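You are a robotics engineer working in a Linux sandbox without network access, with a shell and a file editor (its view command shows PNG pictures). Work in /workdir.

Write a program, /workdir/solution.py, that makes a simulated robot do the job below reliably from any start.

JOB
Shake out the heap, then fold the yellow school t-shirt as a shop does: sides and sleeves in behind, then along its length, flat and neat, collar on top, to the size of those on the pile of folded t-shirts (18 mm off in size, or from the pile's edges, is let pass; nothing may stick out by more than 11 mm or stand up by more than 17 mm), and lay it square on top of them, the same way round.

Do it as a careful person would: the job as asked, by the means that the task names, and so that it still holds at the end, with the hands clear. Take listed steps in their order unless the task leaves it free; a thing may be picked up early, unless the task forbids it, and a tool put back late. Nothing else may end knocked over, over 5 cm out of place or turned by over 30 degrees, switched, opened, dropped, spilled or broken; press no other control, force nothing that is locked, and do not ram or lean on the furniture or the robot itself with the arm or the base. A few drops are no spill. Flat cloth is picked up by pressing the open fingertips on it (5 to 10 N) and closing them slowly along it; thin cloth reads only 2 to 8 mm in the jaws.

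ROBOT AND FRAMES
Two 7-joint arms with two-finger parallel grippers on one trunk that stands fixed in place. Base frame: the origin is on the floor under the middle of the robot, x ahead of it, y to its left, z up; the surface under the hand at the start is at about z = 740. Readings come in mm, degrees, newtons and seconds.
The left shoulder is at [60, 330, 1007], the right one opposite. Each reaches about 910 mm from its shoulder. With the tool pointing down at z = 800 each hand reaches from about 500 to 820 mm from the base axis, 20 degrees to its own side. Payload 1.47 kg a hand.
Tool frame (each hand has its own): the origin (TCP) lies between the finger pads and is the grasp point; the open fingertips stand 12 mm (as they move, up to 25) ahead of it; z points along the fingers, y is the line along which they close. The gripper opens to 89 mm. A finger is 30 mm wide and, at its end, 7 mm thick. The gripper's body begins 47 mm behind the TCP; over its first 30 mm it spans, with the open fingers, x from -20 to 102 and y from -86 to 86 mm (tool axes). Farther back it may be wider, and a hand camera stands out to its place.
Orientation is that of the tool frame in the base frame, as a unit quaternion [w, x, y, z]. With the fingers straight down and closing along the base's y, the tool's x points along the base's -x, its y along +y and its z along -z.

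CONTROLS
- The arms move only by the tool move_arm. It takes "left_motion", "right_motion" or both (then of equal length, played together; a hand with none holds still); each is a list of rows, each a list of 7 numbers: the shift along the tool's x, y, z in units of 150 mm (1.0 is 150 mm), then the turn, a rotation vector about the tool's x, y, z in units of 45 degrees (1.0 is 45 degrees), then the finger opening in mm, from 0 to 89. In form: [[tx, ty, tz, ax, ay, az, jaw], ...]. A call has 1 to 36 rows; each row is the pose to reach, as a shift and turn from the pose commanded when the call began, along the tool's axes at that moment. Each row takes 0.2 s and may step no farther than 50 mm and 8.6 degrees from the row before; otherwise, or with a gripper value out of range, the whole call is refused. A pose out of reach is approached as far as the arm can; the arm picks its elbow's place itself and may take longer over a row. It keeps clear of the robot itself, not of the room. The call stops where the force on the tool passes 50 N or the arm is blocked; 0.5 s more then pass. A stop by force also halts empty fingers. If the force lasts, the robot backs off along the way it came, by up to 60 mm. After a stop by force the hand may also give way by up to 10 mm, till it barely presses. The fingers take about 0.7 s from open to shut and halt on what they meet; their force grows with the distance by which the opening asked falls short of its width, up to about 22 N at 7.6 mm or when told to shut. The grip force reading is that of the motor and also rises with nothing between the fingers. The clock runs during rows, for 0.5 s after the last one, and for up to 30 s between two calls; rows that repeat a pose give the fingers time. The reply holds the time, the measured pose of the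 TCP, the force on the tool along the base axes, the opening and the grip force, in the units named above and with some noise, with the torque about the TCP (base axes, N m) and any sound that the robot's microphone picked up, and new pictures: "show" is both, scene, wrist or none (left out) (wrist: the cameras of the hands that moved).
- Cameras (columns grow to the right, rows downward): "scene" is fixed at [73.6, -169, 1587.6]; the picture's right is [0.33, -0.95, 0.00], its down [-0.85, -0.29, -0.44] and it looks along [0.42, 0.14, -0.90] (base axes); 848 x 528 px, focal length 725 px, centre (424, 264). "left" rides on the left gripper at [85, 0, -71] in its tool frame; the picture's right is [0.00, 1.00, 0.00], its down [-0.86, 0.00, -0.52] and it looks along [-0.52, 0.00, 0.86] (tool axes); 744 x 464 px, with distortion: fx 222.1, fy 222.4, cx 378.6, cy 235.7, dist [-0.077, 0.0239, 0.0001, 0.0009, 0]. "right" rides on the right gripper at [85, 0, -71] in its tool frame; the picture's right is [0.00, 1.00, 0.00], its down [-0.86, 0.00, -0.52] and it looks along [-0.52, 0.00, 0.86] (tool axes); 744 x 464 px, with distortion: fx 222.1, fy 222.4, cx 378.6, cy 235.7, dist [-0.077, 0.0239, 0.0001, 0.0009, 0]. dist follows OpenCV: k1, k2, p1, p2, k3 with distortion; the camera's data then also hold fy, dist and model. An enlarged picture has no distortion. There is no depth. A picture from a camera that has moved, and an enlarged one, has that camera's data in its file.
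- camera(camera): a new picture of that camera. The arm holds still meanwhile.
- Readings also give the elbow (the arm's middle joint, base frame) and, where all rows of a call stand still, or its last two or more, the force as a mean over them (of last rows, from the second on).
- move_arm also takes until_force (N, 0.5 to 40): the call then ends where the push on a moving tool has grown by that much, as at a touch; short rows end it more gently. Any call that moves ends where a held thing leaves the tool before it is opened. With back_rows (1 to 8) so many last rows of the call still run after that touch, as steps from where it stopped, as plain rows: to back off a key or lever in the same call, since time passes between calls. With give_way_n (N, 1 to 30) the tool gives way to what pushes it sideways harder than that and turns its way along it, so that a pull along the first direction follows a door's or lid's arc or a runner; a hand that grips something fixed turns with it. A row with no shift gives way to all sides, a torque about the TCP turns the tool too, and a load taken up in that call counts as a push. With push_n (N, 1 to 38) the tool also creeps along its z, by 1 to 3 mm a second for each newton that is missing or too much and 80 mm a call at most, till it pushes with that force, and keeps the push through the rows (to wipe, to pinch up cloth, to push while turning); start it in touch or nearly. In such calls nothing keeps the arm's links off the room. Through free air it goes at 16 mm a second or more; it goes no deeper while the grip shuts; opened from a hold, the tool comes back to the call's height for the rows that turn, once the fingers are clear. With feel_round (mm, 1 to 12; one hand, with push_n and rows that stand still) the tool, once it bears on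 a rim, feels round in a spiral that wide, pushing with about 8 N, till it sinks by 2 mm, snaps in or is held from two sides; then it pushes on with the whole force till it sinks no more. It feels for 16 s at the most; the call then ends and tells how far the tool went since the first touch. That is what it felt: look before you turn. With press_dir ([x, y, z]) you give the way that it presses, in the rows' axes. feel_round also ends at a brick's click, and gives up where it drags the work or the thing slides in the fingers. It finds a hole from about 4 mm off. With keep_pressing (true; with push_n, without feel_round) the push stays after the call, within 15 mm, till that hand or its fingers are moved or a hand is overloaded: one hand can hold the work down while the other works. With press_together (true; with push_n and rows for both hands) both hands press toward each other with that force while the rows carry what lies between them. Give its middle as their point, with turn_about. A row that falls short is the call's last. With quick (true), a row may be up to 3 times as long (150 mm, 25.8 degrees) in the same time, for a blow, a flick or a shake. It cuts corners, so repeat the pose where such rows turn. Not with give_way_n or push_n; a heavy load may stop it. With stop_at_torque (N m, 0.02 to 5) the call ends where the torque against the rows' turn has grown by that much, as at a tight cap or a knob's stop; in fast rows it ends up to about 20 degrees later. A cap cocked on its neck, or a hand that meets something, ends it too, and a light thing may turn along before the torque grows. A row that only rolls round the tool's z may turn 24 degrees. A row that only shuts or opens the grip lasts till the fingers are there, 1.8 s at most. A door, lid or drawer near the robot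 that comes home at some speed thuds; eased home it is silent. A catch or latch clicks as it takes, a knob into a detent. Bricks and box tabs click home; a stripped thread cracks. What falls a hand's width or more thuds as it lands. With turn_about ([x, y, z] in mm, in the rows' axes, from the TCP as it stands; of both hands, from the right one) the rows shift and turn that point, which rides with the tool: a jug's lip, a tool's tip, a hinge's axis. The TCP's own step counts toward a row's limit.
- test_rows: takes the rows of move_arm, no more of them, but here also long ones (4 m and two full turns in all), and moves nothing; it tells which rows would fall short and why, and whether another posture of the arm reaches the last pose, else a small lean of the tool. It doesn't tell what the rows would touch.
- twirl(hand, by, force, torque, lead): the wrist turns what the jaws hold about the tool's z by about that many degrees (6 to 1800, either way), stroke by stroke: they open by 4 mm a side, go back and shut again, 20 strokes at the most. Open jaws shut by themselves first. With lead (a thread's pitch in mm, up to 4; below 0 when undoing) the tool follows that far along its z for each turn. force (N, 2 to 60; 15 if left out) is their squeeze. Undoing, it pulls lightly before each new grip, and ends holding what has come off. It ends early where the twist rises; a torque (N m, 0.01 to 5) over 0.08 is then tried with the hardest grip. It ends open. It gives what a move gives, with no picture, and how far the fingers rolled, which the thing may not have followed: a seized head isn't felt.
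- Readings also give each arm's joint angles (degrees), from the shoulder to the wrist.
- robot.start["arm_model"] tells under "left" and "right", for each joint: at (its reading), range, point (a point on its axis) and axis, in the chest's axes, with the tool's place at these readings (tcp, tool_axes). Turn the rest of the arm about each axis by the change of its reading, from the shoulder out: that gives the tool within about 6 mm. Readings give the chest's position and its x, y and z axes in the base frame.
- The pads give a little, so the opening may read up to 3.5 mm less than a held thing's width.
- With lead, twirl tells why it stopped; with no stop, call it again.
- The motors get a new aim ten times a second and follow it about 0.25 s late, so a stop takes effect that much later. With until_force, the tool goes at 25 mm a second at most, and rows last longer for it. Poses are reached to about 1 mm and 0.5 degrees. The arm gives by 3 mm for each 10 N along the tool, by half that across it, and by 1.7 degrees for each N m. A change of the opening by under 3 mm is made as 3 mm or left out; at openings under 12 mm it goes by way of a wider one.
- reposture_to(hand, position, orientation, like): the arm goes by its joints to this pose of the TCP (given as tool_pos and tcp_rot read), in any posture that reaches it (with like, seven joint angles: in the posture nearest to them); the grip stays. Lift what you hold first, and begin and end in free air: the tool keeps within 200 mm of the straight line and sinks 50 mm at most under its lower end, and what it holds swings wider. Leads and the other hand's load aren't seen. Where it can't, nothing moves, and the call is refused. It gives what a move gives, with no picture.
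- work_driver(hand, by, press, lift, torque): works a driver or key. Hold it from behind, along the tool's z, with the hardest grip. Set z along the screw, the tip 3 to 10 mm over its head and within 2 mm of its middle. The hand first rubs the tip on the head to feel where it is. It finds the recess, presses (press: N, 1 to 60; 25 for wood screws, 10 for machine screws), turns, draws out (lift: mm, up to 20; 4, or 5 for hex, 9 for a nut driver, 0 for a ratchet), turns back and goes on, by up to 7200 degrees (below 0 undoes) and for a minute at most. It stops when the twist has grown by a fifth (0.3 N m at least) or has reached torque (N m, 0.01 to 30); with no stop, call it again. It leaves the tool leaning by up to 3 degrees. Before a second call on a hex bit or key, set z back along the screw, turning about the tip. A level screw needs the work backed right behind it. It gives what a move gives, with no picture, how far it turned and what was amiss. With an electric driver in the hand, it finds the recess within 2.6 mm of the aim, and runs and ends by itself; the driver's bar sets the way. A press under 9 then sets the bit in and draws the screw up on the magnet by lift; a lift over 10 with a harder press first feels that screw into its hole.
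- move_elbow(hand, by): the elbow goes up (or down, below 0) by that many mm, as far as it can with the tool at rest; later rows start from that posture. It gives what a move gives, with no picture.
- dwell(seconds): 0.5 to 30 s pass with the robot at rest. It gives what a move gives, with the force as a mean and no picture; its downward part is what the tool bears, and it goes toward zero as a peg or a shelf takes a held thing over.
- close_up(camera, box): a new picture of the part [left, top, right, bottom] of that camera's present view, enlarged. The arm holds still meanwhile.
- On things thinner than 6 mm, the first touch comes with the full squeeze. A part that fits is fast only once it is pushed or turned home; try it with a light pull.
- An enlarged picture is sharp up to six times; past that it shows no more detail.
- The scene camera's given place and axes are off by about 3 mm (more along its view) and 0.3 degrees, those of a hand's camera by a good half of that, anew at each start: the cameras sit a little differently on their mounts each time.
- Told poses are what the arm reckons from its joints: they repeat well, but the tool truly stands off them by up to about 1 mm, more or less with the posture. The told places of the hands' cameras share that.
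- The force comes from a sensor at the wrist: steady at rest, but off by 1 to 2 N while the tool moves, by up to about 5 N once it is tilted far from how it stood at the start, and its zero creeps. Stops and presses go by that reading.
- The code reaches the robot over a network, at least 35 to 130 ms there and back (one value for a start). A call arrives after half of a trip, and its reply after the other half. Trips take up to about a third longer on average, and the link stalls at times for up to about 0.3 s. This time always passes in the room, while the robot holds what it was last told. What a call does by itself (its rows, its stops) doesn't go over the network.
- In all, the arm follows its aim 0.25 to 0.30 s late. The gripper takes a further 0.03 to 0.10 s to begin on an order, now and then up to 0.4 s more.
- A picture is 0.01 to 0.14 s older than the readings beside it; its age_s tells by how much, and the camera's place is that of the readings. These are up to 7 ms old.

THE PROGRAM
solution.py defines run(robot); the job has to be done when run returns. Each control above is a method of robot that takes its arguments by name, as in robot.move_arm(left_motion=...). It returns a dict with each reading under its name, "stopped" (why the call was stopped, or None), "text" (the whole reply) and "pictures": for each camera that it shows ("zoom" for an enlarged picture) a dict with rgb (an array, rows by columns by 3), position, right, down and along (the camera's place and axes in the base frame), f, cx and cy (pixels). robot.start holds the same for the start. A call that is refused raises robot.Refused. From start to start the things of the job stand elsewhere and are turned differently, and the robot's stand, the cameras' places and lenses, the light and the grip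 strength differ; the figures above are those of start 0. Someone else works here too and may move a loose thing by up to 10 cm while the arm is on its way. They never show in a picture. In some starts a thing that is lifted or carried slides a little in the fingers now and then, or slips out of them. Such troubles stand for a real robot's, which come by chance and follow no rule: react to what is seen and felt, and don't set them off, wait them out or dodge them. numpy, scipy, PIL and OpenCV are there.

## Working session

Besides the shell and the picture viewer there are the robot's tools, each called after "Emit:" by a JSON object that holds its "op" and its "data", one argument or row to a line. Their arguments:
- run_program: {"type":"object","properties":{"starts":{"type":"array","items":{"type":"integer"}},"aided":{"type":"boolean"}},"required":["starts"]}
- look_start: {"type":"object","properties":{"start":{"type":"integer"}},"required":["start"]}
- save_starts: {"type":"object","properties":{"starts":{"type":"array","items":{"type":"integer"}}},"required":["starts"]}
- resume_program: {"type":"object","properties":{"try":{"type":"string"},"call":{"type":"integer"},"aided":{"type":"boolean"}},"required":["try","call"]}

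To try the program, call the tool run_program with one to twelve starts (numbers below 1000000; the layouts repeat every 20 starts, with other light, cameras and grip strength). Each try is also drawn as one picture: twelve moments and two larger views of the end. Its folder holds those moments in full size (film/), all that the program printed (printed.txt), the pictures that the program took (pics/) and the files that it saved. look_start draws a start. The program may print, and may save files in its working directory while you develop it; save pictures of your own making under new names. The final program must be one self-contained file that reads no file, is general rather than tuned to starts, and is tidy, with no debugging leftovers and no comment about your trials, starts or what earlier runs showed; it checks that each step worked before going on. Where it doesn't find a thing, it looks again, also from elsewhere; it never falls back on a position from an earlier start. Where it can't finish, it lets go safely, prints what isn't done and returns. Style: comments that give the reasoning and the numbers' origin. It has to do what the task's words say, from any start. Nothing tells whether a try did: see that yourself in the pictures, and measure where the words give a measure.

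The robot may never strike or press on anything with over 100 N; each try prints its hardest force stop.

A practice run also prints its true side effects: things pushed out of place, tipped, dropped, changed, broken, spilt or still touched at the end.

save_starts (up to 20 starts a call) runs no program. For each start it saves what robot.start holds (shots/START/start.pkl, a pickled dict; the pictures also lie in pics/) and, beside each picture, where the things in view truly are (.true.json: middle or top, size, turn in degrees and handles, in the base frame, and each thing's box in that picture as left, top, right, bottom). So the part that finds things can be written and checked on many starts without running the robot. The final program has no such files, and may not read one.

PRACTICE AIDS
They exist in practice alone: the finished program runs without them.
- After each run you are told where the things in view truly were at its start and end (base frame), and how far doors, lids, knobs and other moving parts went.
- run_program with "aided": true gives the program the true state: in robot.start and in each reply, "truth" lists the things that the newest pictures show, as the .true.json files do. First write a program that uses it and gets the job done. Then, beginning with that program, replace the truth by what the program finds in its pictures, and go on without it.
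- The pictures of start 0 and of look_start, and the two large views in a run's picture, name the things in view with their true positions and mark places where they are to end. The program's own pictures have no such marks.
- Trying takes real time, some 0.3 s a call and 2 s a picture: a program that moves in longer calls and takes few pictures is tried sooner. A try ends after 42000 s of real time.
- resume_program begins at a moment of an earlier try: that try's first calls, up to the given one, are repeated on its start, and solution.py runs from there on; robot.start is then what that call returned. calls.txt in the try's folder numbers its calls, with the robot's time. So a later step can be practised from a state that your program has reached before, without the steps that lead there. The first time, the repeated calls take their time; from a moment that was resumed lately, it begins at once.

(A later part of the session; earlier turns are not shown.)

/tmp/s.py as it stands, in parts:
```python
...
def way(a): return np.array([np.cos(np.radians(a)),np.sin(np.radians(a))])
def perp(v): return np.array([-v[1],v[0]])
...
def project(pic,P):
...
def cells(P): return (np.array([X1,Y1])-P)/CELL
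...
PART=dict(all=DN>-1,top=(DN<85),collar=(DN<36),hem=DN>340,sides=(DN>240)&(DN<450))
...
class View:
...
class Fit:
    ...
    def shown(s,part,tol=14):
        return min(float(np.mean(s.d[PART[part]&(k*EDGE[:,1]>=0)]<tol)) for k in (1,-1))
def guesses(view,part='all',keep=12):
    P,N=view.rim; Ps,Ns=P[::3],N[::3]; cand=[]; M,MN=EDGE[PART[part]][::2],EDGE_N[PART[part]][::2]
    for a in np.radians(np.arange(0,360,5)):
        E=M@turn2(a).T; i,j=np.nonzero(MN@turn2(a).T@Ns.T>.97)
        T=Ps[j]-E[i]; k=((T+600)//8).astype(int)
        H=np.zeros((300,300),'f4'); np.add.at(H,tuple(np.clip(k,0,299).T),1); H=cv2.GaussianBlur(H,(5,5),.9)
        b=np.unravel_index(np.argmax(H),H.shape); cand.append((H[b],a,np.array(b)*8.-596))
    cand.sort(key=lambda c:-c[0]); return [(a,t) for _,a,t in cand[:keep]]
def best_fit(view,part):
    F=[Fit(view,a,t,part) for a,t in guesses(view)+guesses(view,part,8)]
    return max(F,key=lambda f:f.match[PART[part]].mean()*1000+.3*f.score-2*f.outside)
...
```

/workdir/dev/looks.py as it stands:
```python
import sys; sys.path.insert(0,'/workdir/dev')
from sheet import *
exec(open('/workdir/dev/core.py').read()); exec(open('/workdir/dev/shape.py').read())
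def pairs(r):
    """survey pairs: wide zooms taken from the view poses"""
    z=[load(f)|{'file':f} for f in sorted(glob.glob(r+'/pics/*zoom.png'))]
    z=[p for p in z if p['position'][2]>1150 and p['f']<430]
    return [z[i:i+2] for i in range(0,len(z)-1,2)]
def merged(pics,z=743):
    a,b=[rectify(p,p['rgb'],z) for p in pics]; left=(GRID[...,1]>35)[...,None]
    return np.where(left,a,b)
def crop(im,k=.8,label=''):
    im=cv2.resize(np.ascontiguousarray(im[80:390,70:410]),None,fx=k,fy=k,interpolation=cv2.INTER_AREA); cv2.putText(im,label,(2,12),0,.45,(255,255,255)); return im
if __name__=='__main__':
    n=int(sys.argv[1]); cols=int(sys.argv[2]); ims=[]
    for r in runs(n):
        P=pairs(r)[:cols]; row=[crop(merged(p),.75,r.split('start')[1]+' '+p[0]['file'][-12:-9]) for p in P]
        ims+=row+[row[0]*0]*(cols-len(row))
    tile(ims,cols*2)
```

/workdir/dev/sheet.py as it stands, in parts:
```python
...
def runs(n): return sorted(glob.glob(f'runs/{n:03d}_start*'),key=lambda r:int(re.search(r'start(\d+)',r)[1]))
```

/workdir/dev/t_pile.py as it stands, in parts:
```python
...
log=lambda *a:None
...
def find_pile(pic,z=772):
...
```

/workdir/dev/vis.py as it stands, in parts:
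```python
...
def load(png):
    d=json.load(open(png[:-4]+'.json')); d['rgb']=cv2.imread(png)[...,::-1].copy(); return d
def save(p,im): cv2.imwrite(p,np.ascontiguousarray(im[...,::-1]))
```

View /workdir/view/o.png

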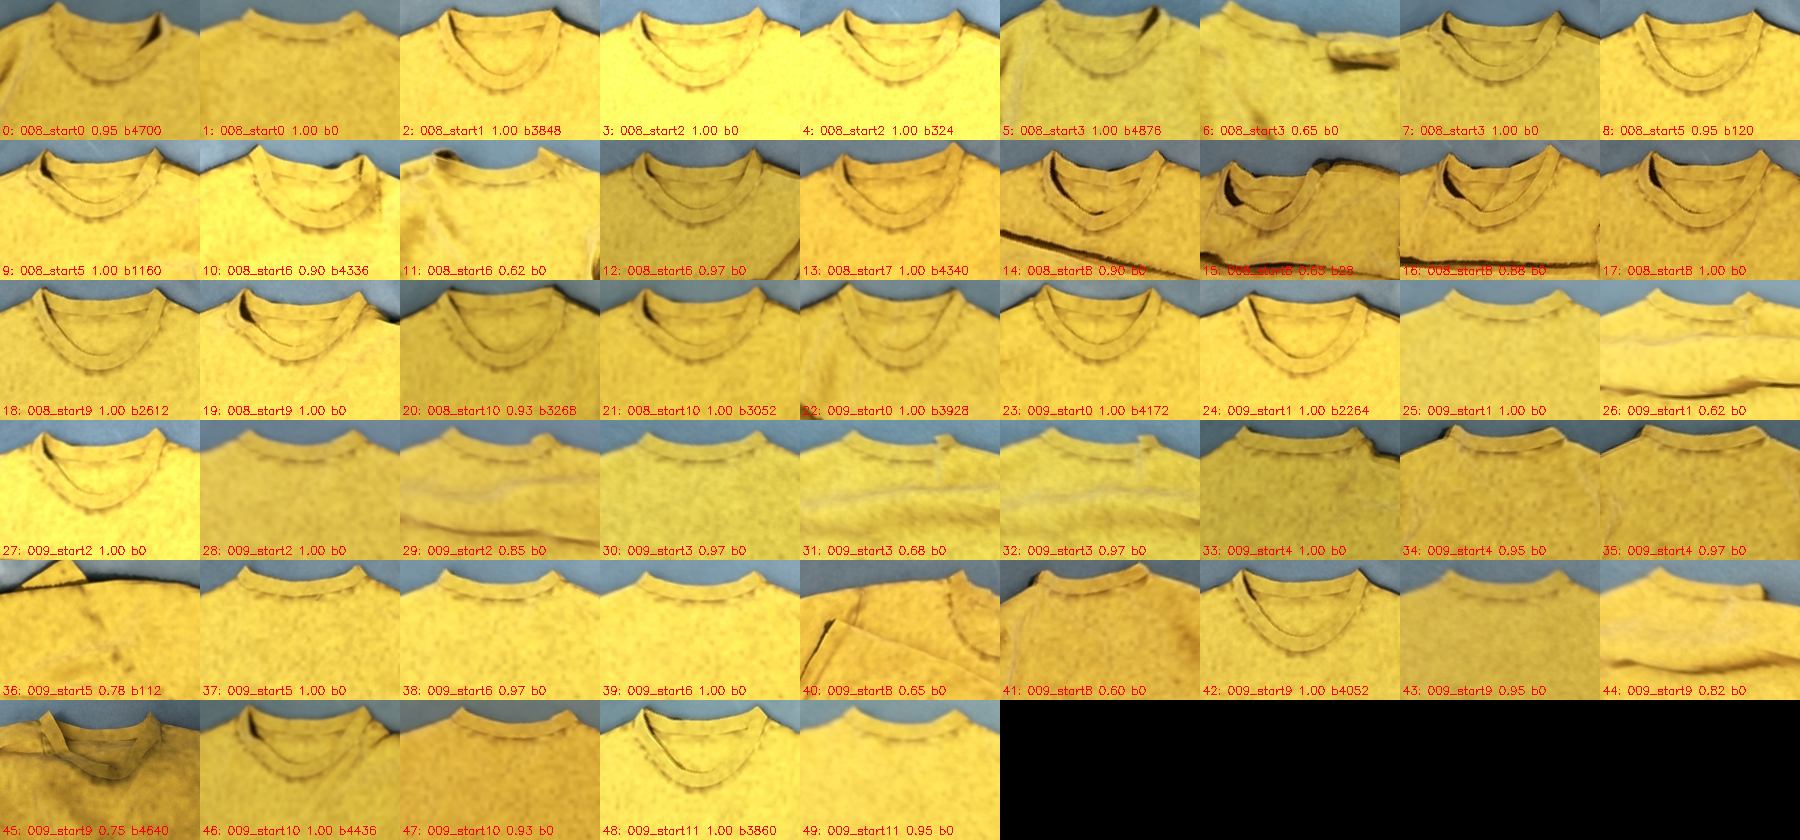

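```bash
cd /workdir; cat > /tmp/neck.py <<'E'
def neckline(pic,origin,axis,z):
    dn,v=np.meshgrid(np.arange(20,110.),np.arange(-75,76.),indexing='ij')
    W=origin+dn[...,None]*axis+v[...,None]*perp(axis); u,w=project(pic,np.dstack([W,np.full(dn.shape,z)]))
    im=cv2.remap(pic['rgb'].astype('f4').sum(2),u.astype('f4'),w.astype('f4'),cv2.INTER_LINEAR)
    if im.min()<=0: return None
    g=np.log(im+20); dark=np.clip(cv2.GaussianBlur(g,(0,0),5)-cv2.GaussianBlur(g,(0,0),1.5),-.05,.05)
    s=np.arange(-44,45); best=0
    for d0 in range(54,88,2):
        for sag in (22,28,34):
            for shift in range(-14,15,2):
                line=dark[np.round(d0-20-sag*(s/44)**2).astype(int).clip(0),s+shift+75]
                best=max(best,min(line[:45].mean(),line[44:].mean()))
    return best
E
cat > /tmp/t.py <<'E'
import sys,pickle; sys.path.insert(0,'/workdir/dev')
from looks import *
exec(open('/tmp/neck.py').read())
keep=pickle.load(open('/tmp/faces.pkl','rb')); out=[]
for i,(r,file,s,b,row) in enumerate(keep):
    if s<.85: continue
    P=[p for p in pairs(r) if p[0]['file']==file][0]; v=View(P); f=best_fit(v,'top')
    n=[neckline(p,f.t,f.axis,745.) for p in P]; out.append((max(x or 0 for x in n),i,[None if x is None else round(x*1000) for x in n]))
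print([(i,n) for _,i,n in sorted(out)])
src=open('dev/t_pile.py').read().split('for r in runs(10)')[0]; exec(src)
for r in runs(10)+runs(3):
    p=load(r+'/z_pile_right.png' if '010' in r else r+'/pics/003_zoom.png'); c,a,l,w,*_=find_pile(p)
    if l<w: a+=90
    print([round(1000*neckline(p,c+way(a+k)*119,-way(a+k),779.)) for k in (0,180)],end=' ')
P=pairs('runs/009_start8')[0]; v=View(P)
for a,t in guesses(v)+guesses(v,'top',8):
    f=Fit(v,a,t,'top'); print(round(np.degrees(f.a)),f.t.round(),round(f.shown('top'),2),round(f.match[PART['top']].mean(),2),round(f.score),round(f.outside))
im=merged(P).copy()
for p in v.rim[0]: im[tuple(cells(p).round().astype(int))]=255
save('view/o.png',cv2.resize(im[150:380,70:410],None,fx=2,fy=2))
E
python3 /tmp/t.py
```

```text
[(49, [3, 4]), (25, [4, 4]), (39, [3, 4]), (30, [4, 4]), (28, [5, 3]), (43, [4, 5]), (38, [3, 5]), (29, [5, 4]), (1, [5, 5]), (47, [5, 4]), (37, [4, 5]), (35, [6, 7]), (34, [8, 7]), (32, [8, 6]), (33, [8, 9]), (10, [13, None]), (3, [None, 41]), (4, [None, 42]), (2, [None, 42]), (16, [None, 43]), (20, [None, 44]), (24, [None, 44]), (18, [None, 44]), (48, [42, 45]), (13, [None, 45]), (14, [42, 45]), (9, [None, 45]), (27, [45, 44]), (8, [None, 46]), (19, [None, 46]), (0, [46, 45]), (21, [None, 46]), (22, [42, 46]), (7, [None, 46]), (12, [None, 46]), (46, [46, 47]), (23, [47, None]), (42, [None, 47]), (5, [45, 47]), (17, [None, 47])]
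[31, 11] [32, 5] [31, 7] [30, 5] [30, 10] [28, 10] [32, 7] [32, 8] [29, 9] [25, 8] [28, 10] [30, 5] [27, 8] [27, 7] [30, 8] [33, 7] 144 [499. -98.] 0.82 0.55 319 133
144 [499. -97.] 0.82 0.55 319 131
144 [499. -98.] 0.82 0.55 319 133
180 [764.  28.] 0.0 0.0 351 197
185 [764.  52.] 0.0 0.0 329 201
144 [498. -98.] 0.82 0.55 312 134
97 [ 277. -236.] 0.0 0.36 174 389
144 [499. -98.] 0.82 0.55 319 133
101 [ 465. -239.] 0.0 0.07 80 105
98 [ 459. -244.] 0.0 0.06 36 108
85 [ 444. -596.] 0.0 0.0 85 910
350 [ 84. 100.] 0.0 0.0 276 153
144 [499. -98.] 0.82 0.55 319 133
144 [499. -97.] 0.82 0.55 319 131
144 [499. -97.] 0.82 0.55 319 131
159 [550.  12.] 0.65 0.49 246 87
149 [518. -78.] 0.7 0.5 289 108
335 [307. 356.] 0.0 0.4 218 541
144 [499. -98.] 0.82 0.55 319 133
179 [571. 117.] 0.4 0.39 207 162
```

View /workdir/view/o.png

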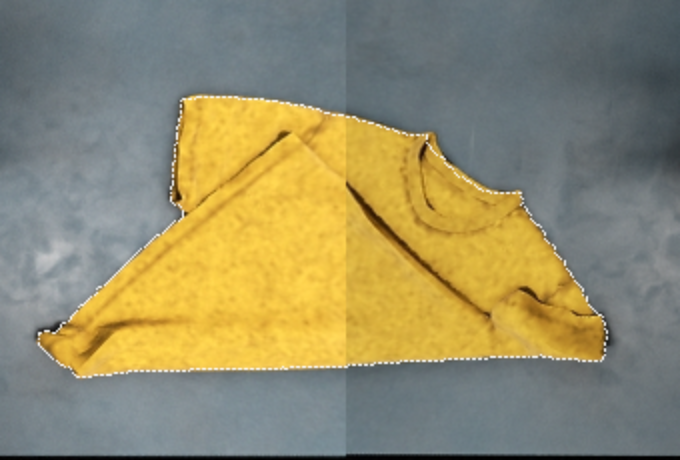

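```bash
cd /workdir; ls; ls dev runs | head -150; wc -l dev/*.py
```

```text
dev
pics
runs
shots
solution.py
start0
view
dev:
base.py
core.py
e1.py
e2.py
e3.py
e4.py
e5.py
e6.py
e7.py
looks.py
mg.py
mock.py
mock2.py
moves.py
shape.py
sheet.py
stereo.py
t_cls.py
t_face.py
t_fit.py
t_geo.py
t_pile.py
tags.py
vis.py

runs:
002_start0
003_start0
003_start1
003_start2
003_start3
003_start4
003_start5
003_start6
003_start7
004_start0
004_start1
004_start2
004_start3
004_start4
004_start5
004_start6
004_start7
005_start0
005_start1
005_start13
005_start17
005_start2
005_start22
005_start3
005_start4
005_start5
005_start6
005_start7
005_start8
006_start3
007_start4
008_start0
008_start1
008_start10
008_start11
008_start2
008_start3
008_start4
008_start5
008_start6
008_start7
008_start8
008_start9
009_start0
009_start1
009_start10
009_start11
009_start2
009_start3
009_start4
009_start5
009_start6
009_start7
009_start8
009_start9
010_start20
010_start21
010_start22
010_start23
010_start24
010_start27
010_start29
010_start30
   51 dev/base.py
  139 dev/core.py
   15 dev/e1.py
   17 dev/e2.py
   84 dev/e3.py
   84 dev/e4.py
  252 dev/e5.py
  143 dev/e6.py
   31 dev/e7.py
   19 dev/looks.py
   14 dev/mg.py
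   27 dev/mock.py
   45 dev/mock2.py
  135 dev/moves.py
   65 dev/shape.py
   31 dev/sheet.py
   25 dev/stereo.py
   16 dev/t_cls.py
   19 dev/t_face.py
   14 dev/t_fit.py
   23 dev/t_geo.py
   28 dev/t_pile.py
   15 dev/tags.py
   28 dev/vis.py
 1320 total
```

```bash
cd /workdir/dev; cat core.py shape.py
```

```text
import time, os, json
import numpy as np, cv2
from scipy.spatial.transform import Rotation as Rot

HANDS=("left","right")
SIDE={"left":1.,"right":-1.}
OTHER={"left":"right","right":"left"}
SHOULDER={h:np.array([60.,330.*SIDE[h],1007.]) for h in HANDS}
TABLE=740.
DOWN=np.diag([-1.,1.,-1.])
_log=open('log.txt','a') if os.path.exists('printed.txt') else None
def log(*a):
    s=' '.join(str(np.round(x,1).tolist()) if isinstance(x,(np.ndarray,float,np.floating)) else str(x) for x in a)
    if _log: _log.write(s+'\n'); _log.flush()
    else: print(s)
def unit(v):
    v=np.asarray(v,float); return v/max(np.linalg.norm(v),1e-9)
def heading(v): return float(np.degrees(np.arctan2(v[1],v[0])))
def way(a): return np.array([np.cos(np.radians(a)),np.sin(np.radians(a))])
def perp(v): return np.array([-v[1],v[0]])
def tip(jaw): return np.sqrt(55.**2-(jaw/2-8.9)**2)-29.7
def orient(yaw,lean):
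    return Rot.from_rotvec([lean[1],-lean[0],0],degrees=True).as_matrix()@Rot.from_euler('z',yaw,degrees=True).as_matrix()@DOWN
def wrist_reach(hand,p,lean):
    z=orient(0,lean)[:,2]; v=np.asarray(p)-247*z-SHOULDER[hand]
    along=v@z; return np.hypot(along,np.linalg.norm(v-along*z)-76)
def reach_lean(hand,p,lean=(0,0),limit=628):
    out=unit((np.asarray(p)-SHOULDER[hand])[:2])
    for a in range(0,91,2):
        l=np.asarray(lean,float)+a*out
        if wrist_reach(hand,p,l)<=limit: break
    return l
def legal_yaw(hand,p,yaw):
    az=heading(np.asarray(p)[:2]-SHOULDER[hand][:2])
    return az+SIDE[hand]*((SIDE[hand]*(yaw-az))%360)
def pose(hand,xy,z,yaw,jaw,lean=(0,0)):
    p=np.array([xy[0],xy[1],z],float)
    return np.array([*p,yaw,*reach_lean(hand,p,lean),jaw],float)

def balls(hand,q):
    R=orient(q[3],q[4:6]); j=q[6]/2
    own=np.array([[0,j,-3,22],[0,-j,-3,22],[0,j+18,-60,30],[0,-j-18,-60,30],[0,0,-100,55],[0,0,-160,48],[0,0,-230,55],[88,0,-75,30],[55,0,-115,24]],float)
    P=q[:3]+own[:,:3]@R.T; S=SHOULDER[hand]; z=R[:,2]
    v=q[:3]-247*z-S; W=S+v-76*unit(v-(v@z)*z)
    d=np.clip(np.linalg.norm(W-S),100,648); e=unit(W-S); a=(298**2-351**2+d*d)/(2*d)
    E=S+a*e+np.sqrt(max(298**2-a*a,0))*unit(np.array([0,0,1.])-e[2]*e)
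    arm=[W+(E-W)*t for t in np.linspace(0,1,6)]+[E+(S-E)*t for t in np.linspace(.25,1,4)]+[S-[0,0,k] for k in (90,180)]
    return np.vstack([P,arm]),np.r_[own[:,3],np.full(len(arm),66.)]
def clearance(ql,qr):
    (a,ra),(b,rb)=balls('left',ql),balls('right',qr)
    return float((np.linalg.norm(a[:,None]-b,axis=2)-ra[:,None]-rb).min())
class Unsafe(Exception): pass

class Arms:
    def __init__(s,robot):
        s.robot=robot; s.last=robot.start; s.cmd={}; s.n=0
        for h in HANDS:
            s.cmd[h]=np.array([0,0,0,0,0,0,89. if s.opening(h)>80 else (0. if s.opening(h)<20 else s.opening(h))]); s.sync(h,True)
    def opening(s,h): return s.last[h+'_opening']
    def force(s,h): return np.array(s.last[h+'_contact_force'],float)
    def pos(s,h): return np.array(s.last[h+'_tool_pos'],float)
    def rot(s,h):
        w,x,y,z=s.last[h+'_tcp_rot']; return Rot.from_quat([x,y,z,w]).as_matrix()
    def sync(s,h,first=False):
        R=s.rot(h); z=R[:,2]; lean=unit(z[:2])*np.degrees(np.arccos(np.clip(-z[2],-1,1)))
        M=orient(0,lean)@DOWN; yaw=heading((M.T@R@DOWN)[:,0])
        near=SIDE[h]*(180+s.last[h+'_joint angles'][6])+heading(s.pos(h)-SHOULDER[h]) if first else s.cmd[h][3]
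        s.cmd[h]=np.array([*s.pos(h),near+(yaw-near+180)%360-180,*lean,s.cmd[h][6]])
    def play(s,rows,**kw):
        n=len(next(iter(rows.values())))
        gap=s.gap(rows)
        if gap<min(5,clearance(s.cmd['left'],s.cmd['right'])-1): raise Unsafe(f'gap {gap:.0f}')
        for i in range(0,n,36):
            args={}; quick=False
            for h,L in rows.items():
                p0,R0=s.cmd[h][:3],orient(s.cmd[h][3],s.cmd[h][4:6]); out=[]; pp,Rp=p0,R0
                for q in L[i:i+36]:
                    R=orient(q[3],q[4:6])
                    quick|=np.linalg.norm(q[:3]-pp)>49.5 or np.degrees(Rot.from_matrix(Rp.T@R).magnitude())>8.5
                    out.append([float(v) for v in (*(R0.T@(q[:3]-p0)/150),*(Rot.from_matrix(R0.T@R).as_rotvec(degrees=True)/45),np.clip(q[6],0,89))])
                    pp,Rp=q[:3],R
                args[h+'_motion']=out
            if quick: args['quick']=True
            t=time.time(); c0=s.last['clock']
            r=s.last=s.robot.move_arm(**args,**kw); s.n+=1
            odd=[l for l in r['text'].split('\n') if 'reach' in l or 'sound' in l or 'slip' in l or 'short' in l]
            log(f"  #{s.n} rows {len(out)}{'q' if quick else ''} t {r['clock']} dt {r['clock']-c0:.1f} real {time.time()-t:.0f} gap {gap:.0f}",r['stopped'] or '',*odd)
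            for h,L in rows.items():
                s.cmd[h]=L[i:i+36][-1].copy()
                off=np.linalg.norm(s.pos(h)-s.cmd[h][:3]); offr=np.degrees(Rot.from_matrix(s.rot(h).T@orient(s.cmd[h][3],s.cmd[h][4:6])).magnitude())
                log('     ',h,s.cmd[h],'off',s.pos(h)-s.cmd[h][:3],'%.1f'%offr,'open',s.opening(h),'F',s.force(h))
                if r['stopped'] or off>8 or offr>3: s.sync(h)
            if r['stopped']: break
        return r
    def gap(s,rows):
        n=len(next(iter(rows.values())))
        return min(clearance(*(rows[h][k] if h in rows else s.cmd[h] for h in HANDS)) for k in range(n))
    def go(s,*legs,**kw): return s.play(s.rows(legs),**kw)
    def rows(s,legs):
        """legs: dict(left=pose,right=pose,step=mm per row,rows=min rows)"""
        hands=[h for h in HANDS if any(h in g for g in legs)]
        cur={h:s.cmd[h].copy() for h in hands}; rows={h:[] for h in hands}
        for g in legs:
            nxt={h:np.asarray(g.get(h,cur[h]),float) for h in hands}; step=g.get('step',48.); n=g.get('rows',1)
            for h in hands:
                d=nxt[h]-cur[h]
                n=max(n,np.linalg.norm(d[:3])/step,np.linalg.norm(d[3:6])/g.get('turn',8. if step<50 else 22.))
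            n=int(np.ceil(n-1e-6))
            for h in hands: rows[h]+=[cur[h]+(nxt[h]-cur[h])*k/n for k in range(1,n+1)]
            cur=nxt
        return rows
    def at(s,h,xy=None,z=None,yaw=None,jaw=None,lean=(0,0)):
        c=s.cmd[h]
        return pose(h,c[:2] if xy is None else xy,c[2] if z is None else z,c[3] if yaw is None else yaw,c[6] if jaw is None else jaw,lean)
    def look(s,cam):
        r=s.robot.camera(camera=cam); s.truth=r.get('truth'); s.n+=1
        return r['pictures'][cam]

def project(pic,P):
    d=np.asarray(P,float)-np.asarray(pic['position'])
    z=d@np.asarray(pic['along']); ok=z>1; zz=np.where(ok,z,1)
    x=d@np.asarray(pic['right'])/zz; y=d@np.asarray(pic['down'])/zz
    if pic.get('dist') is not None:
        k1,k2,p1,p2,k3=pic['dist']; r2=x*x+y*y; ok&=r2<6
        g=1+k1*r2+k2*r2**2+k3*r2**3
        x,y=x*g+2*p1*x*y+p2*(r2+2*x*x), y*g+p1*(r2+2*y*y)+2*p2*x*y
    return np.where(ok,pic['cx']+pic['f']*x,-1e4),np.where(ok,pic['cy']+pic.get('fy',pic['f'])*y,-1e4)
CELL=2.; X1,Y1=960.,520.
GRID=np.stack(np.meshgrid(X1-CELL*np.arange(430),Y1-CELL*np.arange(660),indexing='ij'),-1)
def rectify(pic,img,z):
    u,v=project(pic,np.dstack([GRID,np.full(GRID.shape[:2],z)]))
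    return cv2.remap(img,u.astype('f4'),v.astype('f4'),cv2.INTER_LINEAR)
def yellowness(rgb):
    r,g,b=np.moveaxis(rgb.astype('f4'),-1,0)
    return (np.minimum(r,g)-b)/(np.maximum(r,g)+12)
def yellow_map(pic,z=TABLE+3): return rectify(pic,yellowness(pic['rgb']),z)>.3
def biggest(mask):
    n,lab,st,_=cv2.connectedComponentsWithStats(mask.astype('u1'))
    return lab==1+np.argmax(st[1:,4]) if n>1 else mask

# Outline of the flat shirt, one half, as (down from the collar's tips, out from the middle line).
HALF=np.array([(12,0),(9,35),(0,59),(11,70),(47,150),(122,269),(218,211),(208,179),(466,176),(468,0)],float)
OUTLINE=np.vstack([HALF,HALF[-2:0:-1]*[1,-1]])
def resample(poly,step):
    P=np.vstack([poly,poly[:1]]); s=np.r_[0,np.cumsum(np.linalg.norm(np.diff(P,axis=0),axis=1))]
    t=np.arange(0,s[-1],step); return np.stack([np.interp(t,s,P[:,k]) for k in (0,1)],1)
def normals(P,k=2):
    d=np.roll(P,-k,0)-np.roll(P,k,0); n=np.stack([d[:,1],-d[:,0]],1); n/=np.linalg.norm(n,axis=1)[:,None]+1e-9
    return n*np.sign(np.sum(P[:,0]*np.roll(P[:,1],-1)-P[:,1]*np.roll(P[:,0],-1)))
def cells(P): return (np.array([X1,Y1])-P)/CELL
def outline_of(mask):
    cs,_=cv2.findContours(mask.astype('u1'),cv2.RETR_EXTERNAL,cv2.CHAIN_APPROX_NONE)
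    c=max(cs,key=cv2.contourArea)[:,0,::-1]
    P=resample(np.array([X1,Y1])-c*CELL,3.); return P+normals(P,3)*CELL/2
def fill(poly):
    m=np.zeros(GRID.shape[:2],'u1'); cv2.fillPoly(m,[np.round(cells(poly)[:,::-1]*16).astype('i4')],1,shift=4); return m>0
def turn2(a): c,s=np.cos(a),np.sin(a); return np.array([[c,-s],[s,c]])
EDGE=resample(OUTLINE,6.); EDGE_N=normals(EDGE,1)
DN,V=EDGE[:,0],abs(EDGE[:,1])
PART=dict(all=DN>-1,top=(DN<85),collar=(DN<36),hem=DN>340,sides=(DN>240)&(DN<450))
PART['body']=PART['collar']|PART['sides']
from scipy.spatial import cKDTree
class View:
    def __init__(s,pics,z=TABLE+3):
        seen=[rectify(p,np.ones(p['rgb'].shape[:2],'f4'),z)>.99 for p in pics]
        yel=[yellow_map(p,z) for p in pics]
        s.yellow=np.any(yel,0)&np.all([y|~v for y,v in zip(yel,seen)],0)
        s.mask=fill(outline_of(biggest(s.yellow))); s.P=GRID[s.mask]
        P=outline_of(s.mask); N=normals(P,3); s.rim=P,N; s.tree=cKDTree(np.hstack([P,25*N]))
    def badge(s,f):
        disc=np.linalg.norm(f.local(GRID)-[165,0],axis=-1)<55
        return float((disc&s.mask&~s.yellow).sum()*CELL**2)
    def nearest(s,p,n):
        i=s.tree.query(np.r_[p,25*n])[1]; return s.rim[0][i]
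class Fit:
    def __init__(s,view,a,t,part='all'):
        P,N=view.rim; M,MN=EDGE[PART[part]],EDGE_N[PART[part]]
        for reach in (30,25,18,12,9,7,7):
            E=M@turn2(a).T+t; EN=MN@turn2(a).T
            d,i=view.tree.query(np.hstack([E,25*EN])); ok=d<reach+6
            if ok.sum()<10: break
            c=E[ok].mean(0); n=N[i[ok]]; e=E[ok]-c
            J=np.c_[n,(e[:,0]*n[:,1]-e[:,1]*n[:,0])/150]; r=np.sum((P[i[ok]]-E[ok])*n,1)
            x=np.linalg.solve(J.T@J+.5*np.eye(3),J.T@r); da=x[2]/150
            t=turn2(da)@(t-c)+c+x[:2]; a+=da
        s.a,s.t=a,t; s.axis=way(np.degrees(a))
        s.d=view.tree.query(np.hstack([s.place(EDGE),25*EDGE_N@turn2(a).T]))[0]
        s.match=np.exp(-(s.d/9)**2); s.score=6*s.match.sum()
        m=fill(s.place(OUTLINE)); s.outside=(view.mask&~m).sum()*CELL**2/100; s.cover=(view.mask&m).sum()/m.sum()
    def place(s,p): return np.asarray(p,float)@turn2(s.a).T+s.t
    def local(s,p): return (np.asarray(p,float)-s.t)@turn2(s.a)
    def shown(s,part,tol=14):
        return min(float(np.mean(s.d[PART[part]&(k*EDGE[:,1]>=0)]<tol)) for k in (1,-1))
def guesses(view,part='all',keep=12):
    P,N=view.rim; Ps,Ns=P[::3],N[::3]; cand=[]; M,MN=EDGE[PART[part]][::2],EDGE_N[PART[part]][::2]
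    for a in np.radians(np.arange(0,360,5)):
        E=M@turn2(a).T; i,j=np.nonzero(MN@turn2(a).T@Ns.T>.97)
        T=Ps[j]-E[i]; k=((T+600)//8).astype(int)
        H=np.zeros((300,300),'f4'); np.add.at(H,tuple(np.clip(k,0,299).T),1); H=cv2.GaussianBlur(H,(5,5),.9)
        b=np.unravel_index(np.argmax(H),H.shape); cand.append((H[b],a,np.array(b)*8.-596))
    cand.sort(key=lambda c:-c[0]); return [(a,t) for _,a,t in cand[:keep]]
def best_fit(view,part):
    F=[Fit(view,a,t,part) for a,t in guesses(view)+guesses(view,part,8)]
    return max(F,key=lambda f:f.match[PART[part]].mean()*1000+.3*f.score-2*f.outside)
```

```bash
cd /workdir/dev; cat moves.py e7.py
```

```text
import itertools, traceback
START=int(os.getcwd().split('start')[-1].split('_')[0]) if 'start' in os.getcwd() else int(os.environ.get('ST',0))
K=START%12
def truth(A,name):
    for src in (getattr(A,'truth',None),A.last.get('truth'),A.robot.start.get('truth')):
        for t in src or []:
            if name in t['name']: return t
def note(A,tag):
    t=truth(A,'yellow')
    if t: log('SNAP',tag,'n',A.n,'own',t['own_corners'],'neck',t['neck'],'open',t['lies_open'],'top',t['top_z'],'mid',t['centre'])
    else: log('SNAP',tag,'n',A.n)
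OUT={h:SIDE[h]*270 for h in HANDS}
YC=35.
def view_pose(h,y=None,x=480,z=1120): return pose(h,(x,YC+SIDE[h]*270 if y is None else y),z,OUT[h],89,(0,-12*SIDE[h]))
def zoom(A,h,box,tag=None):
    r=A.robot.close_up(camera=h,box=[int(b) for b in box]); A.n+=1; A.truth=r.get('truth'); p=r['pictures']['zoom']
    if tag and _log:
        cv2.imwrite(f'z_{tag}_{h}.png',p['rgb'][...,::-1]); json.dump({k:np.asarray(x).tolist() for k,x in p.items() if k!='rgb'},open(f'z_{tag}_{h}.json','w'))
    return p
def zoom_at(A,h,xy,z,radius,tag=None):
    R=A.rot(h); cam=dict(position=A.pos(h)+R@[85,0,-71],right=R[:,1],down=R@[-.856,0,-.517],along=R@[-.517,0,.856],f=222.,cx=378.,cy=236.,dist=[-.077,.024,0,0,0])
    u,v=project(cam,[[*(xy+radius*way(a)),z] for a in range(0,360,30)])
    return zoom(A,h,[np.clip(u.min(),0,680),np.clip(v.min(),0,400),np.clip(u.max(),60,744),np.clip(v.max(),60,464)],tag)
def survey(A,tag,*legs):
    A.go(*legs,{h:view_pose(h) for h in HANDS}|{'step':140})
    v=View([zoom(A,h,[170,0,590,265],tag) for h in HANDS]); note(A,tag); return v
def overhead(A,h,xy,tag,*legs,z=TABLE+10):
    A.go(*legs,{h:pose(h,np.array(xy)+[0,-25*SIDE[h]],1080,OUT[h],89),OTHER[h]:view_pose(OTHER[h],SIDE[OTHER[h]]*400),'step':140})
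    v=View([zoom(A,h,[220,0,540,235],tag)],z); note(A,tag); return v
def tail(mask,score):
    P=GRID[mask]; T=P[np.argmax(score(P))]
    return T,unit(P[np.linalg.norm(P-T,axis=1)<45].mean(0)-T)
def shake(poses,n=2,dz=130):
    lo={h:q-[0,0,dz,0,0,0,0] for h,q in poses.items()}
    return [lo|{'step':140},poses|{'step':140},{'rows':1}]*n
def stretch(A,more,f=3.):
    l,r=A.cmd['left'],A.cmd['right']; d=unit((l-r)[:2])*more/2
    A.go(dict(left=A.at('left',l[:2]+d),right=A.at('right',r[:2]-d),step=6),until_force=f)
    w=np.linalg.norm((A.cmd['left']-A.cmd['right'])[:2]); log('stretched to',w); return w/2
def tips_at(h,xy,height,yaw,jaw,lean=(0,0)):
    """pose with the middle of the fingertips at xy, height above the table"""
    P=np.array([xy[0],xy[1],TABLE+height]); l=np.asarray(lean,float)
    for _ in range(3):
        p=P-orient(yaw,l)[:,2]*tip(jaw); l=reach_lean(h,p,lean,638)
    extra=abs((l-lean)@way(yaw))
    return np.array([*(p+[0,0,15*np.sin(np.radians(extra))]),yaw,*l,jaw])
class Grip:
    """spot: where the inner pad stands; inward: from the outer to the inner finger"""
    def __init__(s,hand,spot,inward,jaw,height=-2.,still=True):
        s.hand,s.spot,s.inward,s.jaw,s.height,s.still=hand,np.asarray(spot,float),unit(inward),jaw,height,still; s.yaw=None
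    def yaws(s):
        az=heading(s.spot-SHOULDER[s.hand][:2]); ys=[legal_yaw(s.hand,s.spot,heading(s.inward)+k) for k in (90,-90)]
        return [y for y in ys if abs(SIDE[s.hand]*(y-az)-180)<165]
    def at(s,jaw,up=0.):
        j=jaw if s.still else s.jaw
        return tips_at(s.hand,s.spot-s.inward*j/2,s.height+up+min(1.2,24.6-tip(jaw))*(jaw>40),s.yaw,jaw)
def down_legs(G,park={}):
    return [{g.hand:g.at(g.jaw,75) for g in G}|park|{'step':140},{g.hand:g.at(g.jaw,10) for g in G},{g.hand:g.at(g.jaw) for g in G}|{'rows':2},{'rows':1}]
def close_legs(G):
    return [{g.hand:g.at(g.jaw*k) for g in G} for k in (2/3,1/3,0)]+[{'rows':1},{g.hand:g.at(0,2) for g in G},{g.hand:g.at(0,14) for g in G}]
def choose_yaws(A,G,then=lambda:[],prefer=None,park={}):
    best=None
    for ys in itertools.product(*[g.yaws() for g in G]):
        for g,y in zip(G,ys): g.yaw=y
        cost=sum(abs(g.yaw-(prefer or OUT)[g.hand]) for g in G)-10*min(A.gap(A.rows(down_legs(G,park)+close_legs(G)+then())),40)
        if best is None or cost<best[0]: best=cost,ys
    for g,y in zip(G,best[1]): g.yaw=y
def held(A,h): return A.opening(h)>1.2
def pinch(A,G,peek=None,before=(),park={}):
    todo=list(G)
    for k in range(3):
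        A.go(*before,*down_legs(todo,park),*close_legs(todo)); before=()
        if peek:
            for g in todo: zoom(A,g.hand,[290,180,470,330],f'{peek}_pinch{k}')
        todo=[g for g in todo if not held(A,g.hand)]
        if not todo: return True
        log('EMPTY',[g.hand for g in todo])
        for g in todo: g.spot=g.spot+g.inward*12; g.jaw=min(g.jaw+6,60); g.height-=1
    return False
def release_legs(A,onward,height,sweep=30.,jaw=34.):
    """open with the trailing finger in place, then let it stroke the standing edge down"""
    def at(h,d,up,j):
        c=A.cmd[h]; t=c[:3]+orient(c[3],c[4:6])[:,2]*tip(c[6])
        return tips_at(h,t[:2]+onward[h]*d,height+up,c[3],j)
    return [{h:at(h,jaw/2,0,jaw) for h in onward}|{'rows':2},{h:at(h,jaw/2+sweep,1,jaw) for h in onward}|{'rows':2},{h:at(h,jaw/2+sweep+5,70,jaw) for h in onward}|{'step':140}]
def two(A,x,z,w,y=None):
    y=YC if y is None else y
    return {h:A.at(h,(x,y+SIDE[h]*w),z,OUT[h]) for h in HANDS}
def lay(A,w,length,x0,x1,y=None,z1=7):
    z1=TABLE+tip(0)+z1; z0=z1+length+10
    legs=[two(A,x0,z0,w,y)|{'step':90},{'rows':1}]
    for u in (.93,.85,.75,.63,.5,.37,.24,.12,.04,0):
        f=.85*(1-u**2.2)+.15*(1-u); legs.append(two(A,x0+(x1-x0)*f,z1+(z0-z1)*u,w,y)|{'step':140})
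    return legs
def box(view,a):
    """rectangle of the outline: centre, axis heading, length, width"""
    P=view.P; best=None
    for d in np.arange(-24,24.1,1):
        L=P@turn2(np.radians(a+d)); lo,hi=np.percentile(L,[1.5,98.5],axis=0)
        if best is None or np.prod(hi-lo)<best[0]: best=np.prod(hi-lo),a+d
    a=best[1]
    for it in range(4):
        R=turn2(np.radians(a)); L=view.rim[0]@R; N=view.rim[1]@R; lo,hi=np.zeros(2),np.zeros(2); num=den=0
        for k in (0,1):
            lo[k]=np.median(L[N[:,k]<-.8,k]); hi[k]=np.median(L[N[:,k]>.8,k])
        for s,e in ((-1,lo[1]),(1,hi[1])):
            Q=L[(s*N[:,1]>.8)&(abs(L[:,1]-e)<14)]
            if len(Q)>5: Q=Q-Q.mean(0); num+=Q[:,0]@Q[:,1]; den+=Q[:,0]@Q[:,0]
        if it<3: a+=np.degrees(num/max(den,1))
    log('BOX',R@((lo+hi)/2),a,'size',hi-lo,'out lo',lo-L.min(0),'out hi',L.max(0)-hi)
    return R@((lo+hi)/2),a,*(hi-lo)
LEAD=195.
def tow_path(p0,h0,p1,h1,pc,pa,inset=40.):
    """pinch positions and headings that bring a towed square from (p0,h0) to (p1,h1)"""
    t=np.linspace(0,1,50)[:,None]; best=None; R=turn2(np.radians(pa))
    q0=p0-LEAD*way(h0); q1=p1-LEAD*way(h1)
    for run,m0,m1 in itertools.product((10,60,120,180,240),(100,200,320,460,620,800),(100,200,320,460,620,800)):
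        qe=q1-run*way(h1); a,b=m0*way(h0),m1*way(h1)
        Q=(2*t**3-3*t**2+1)*q0+(t**3-2*t**2+t)*a+(3*t**2-2*t**3)*qe+(t**3-t**2)*b
        T=(6*t**2-6*t)*(q0-qe)+(3*t**2-4*t+1)*a+(3*t**2-2*t)*b
        Q=np.vstack([Q,qe+t[5::5]*run*way(h1),q1]); H=np.unwrap(np.r_[np.arctan2(T[:,1],T[:,0]),np.full(10,np.radians(h1))])
        U=np.c_[np.cos(H),np.sin(H)]; P=Q+LEAD*U; step=np.linalg.norm(np.diff(P,axis=0),axis=1); S=np.r_[0,np.cumsum(step)]
        steer=np.degrees(np.arctan2(LEAD*abs(np.diff(H)),np.linalg.norm(np.diff(Q,axis=0),axis=1)+1e-6)).max()
        reach=np.linalg.norm(P-SHOULDER['right'][:2],axis=1).max(); bump=0; over=0
        for k in (1,-1):
            E=np.c_[np.cos(H+np.radians(180+45*k)),np.sin(H+np.radians(180+45*k))]; last=None
            for d in (45,90,140,200):
                X=P+inset*U+d*E; on=np.all(abs((X-pc)@R)<[126,111],1); s=S[np.argmax(on)] if on.any() else S[-1]+d
                if last is not None and d<200: bump+=max(0,last+15-s)
                last=s; over=max(over,215-X[:,0].min(),X[:,0].max()-890)
        cost=S[-1]/10+max(0,steer-35)**2/6+max(0,reach-705)/2+bump+over
        if best is None or cost<best[0]: best=cost,P,np.degrees(H),S,(run,m0,m1,round(steer),round(reach),round(bump),round(over),round(S[-1]))
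    _,P,H,S,info=best; log('TOW',info)
    s=np.linspace(0,S[-1],int(S[-1]/26)+2)[1:]
    return np.c_[np.interp(s,S,P[:,0]),np.interp(s,S,P[:,1])],np.interp(s,S,H)-H[0]
def joints(A): return {h:[round(a) for a in A.last[h+'_joint angles']] for h in HANDS}
def reposture(A,h,q):
    x,y,z,w=Rot.from_matrix(orient(q[3],q[4:6])).as_quat(); az=heading(q[:2]-SHOULDER[h][:2])
    like=[-SIDE[h]*az,10,0,90,0,80,SIDE[h]*(q[3]-az)-180]
    A.last=A.robot.reposture_to(hand=h,position=[float(v) for v in q[:3]],orientation=[float(v) for v in (w,x,y,z)],like=[float(v) for v in like]); A.cmd[h]=np.r_[q[:6],A.cmd[h][6]]
    log('REPOSTURE',h,'t',A.last['clock'],'off',A.pos(h)-q[:3],joints(A),A.last['text'][:300].replace('\n',' | '))
def run(robot):
    A=Arms(robot)
    for h in HANDS: reposture(A,h,view_pose(h))
    def go(tag,*legs):
        A.go(*[g|{'step':140} for g in legs]); log('J',tag,joints(A),[np.round(A.last[h+'_elbow']).tolist() for h in HANDS])
    for h in HANDS: zoom(A,h,[170,0,590,265],'heap'); zoom(A,h,[0,0,744,464],'all')
    go('pile',{'right':pose('right',(450,-440),1100,-270,89),'left':pose('left',(420,-20),1100,270,89)})
    zoom(A,'right',[170,0,590,265],'pile'); zoom(A,'left',[220,0,540,235],'over')
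    go('view',{h:view_pose(h) for h in HANDS})
    go('far',{'right':pose('right',(601,118),900,-215,50),'left':pose('left',(295,333),900,325,50)})
    go('view',{h:view_pose(h) for h in HANDS})
    go('hang',{'right':view_pose('right',-480,480,1100)},{'left':pose('left',(440,-80),1380,250,0)})
    go('drag',{'left':pose('left',(440,-170),1250,250,0)},{'left':pose('left',(420,490),900,270,0),'right':view_pose('right',-150,430,1080)})
    go('two',two(A,470,1240,160))
    go('near',two(A,225,1232,160))
    go('laid',two(A,690,790,160))
    go('view',{h:view_pose(h) for h in HANDS})
    go('far2',two(A,770,1232,160))
    go('laid2',two(A,295,900,160))
    go('view',{h:view_pose(h) for h in HANDS})
    go('side',{'right':pose('right',(720,-10),800,-180,0),'left':view_pose('left',400)})
    go('view',{h:view_pose(h) for h in HANDS})
    for h in HANDS: reposture(A,h,view_pose(h))
    r=robot.test_rows(right_motion=[[0,0,0,0,0,0,50],[0,-4,0,0,0,0,50]]); log('TEST',list(r),r['text'])
    print(joints(A))
```

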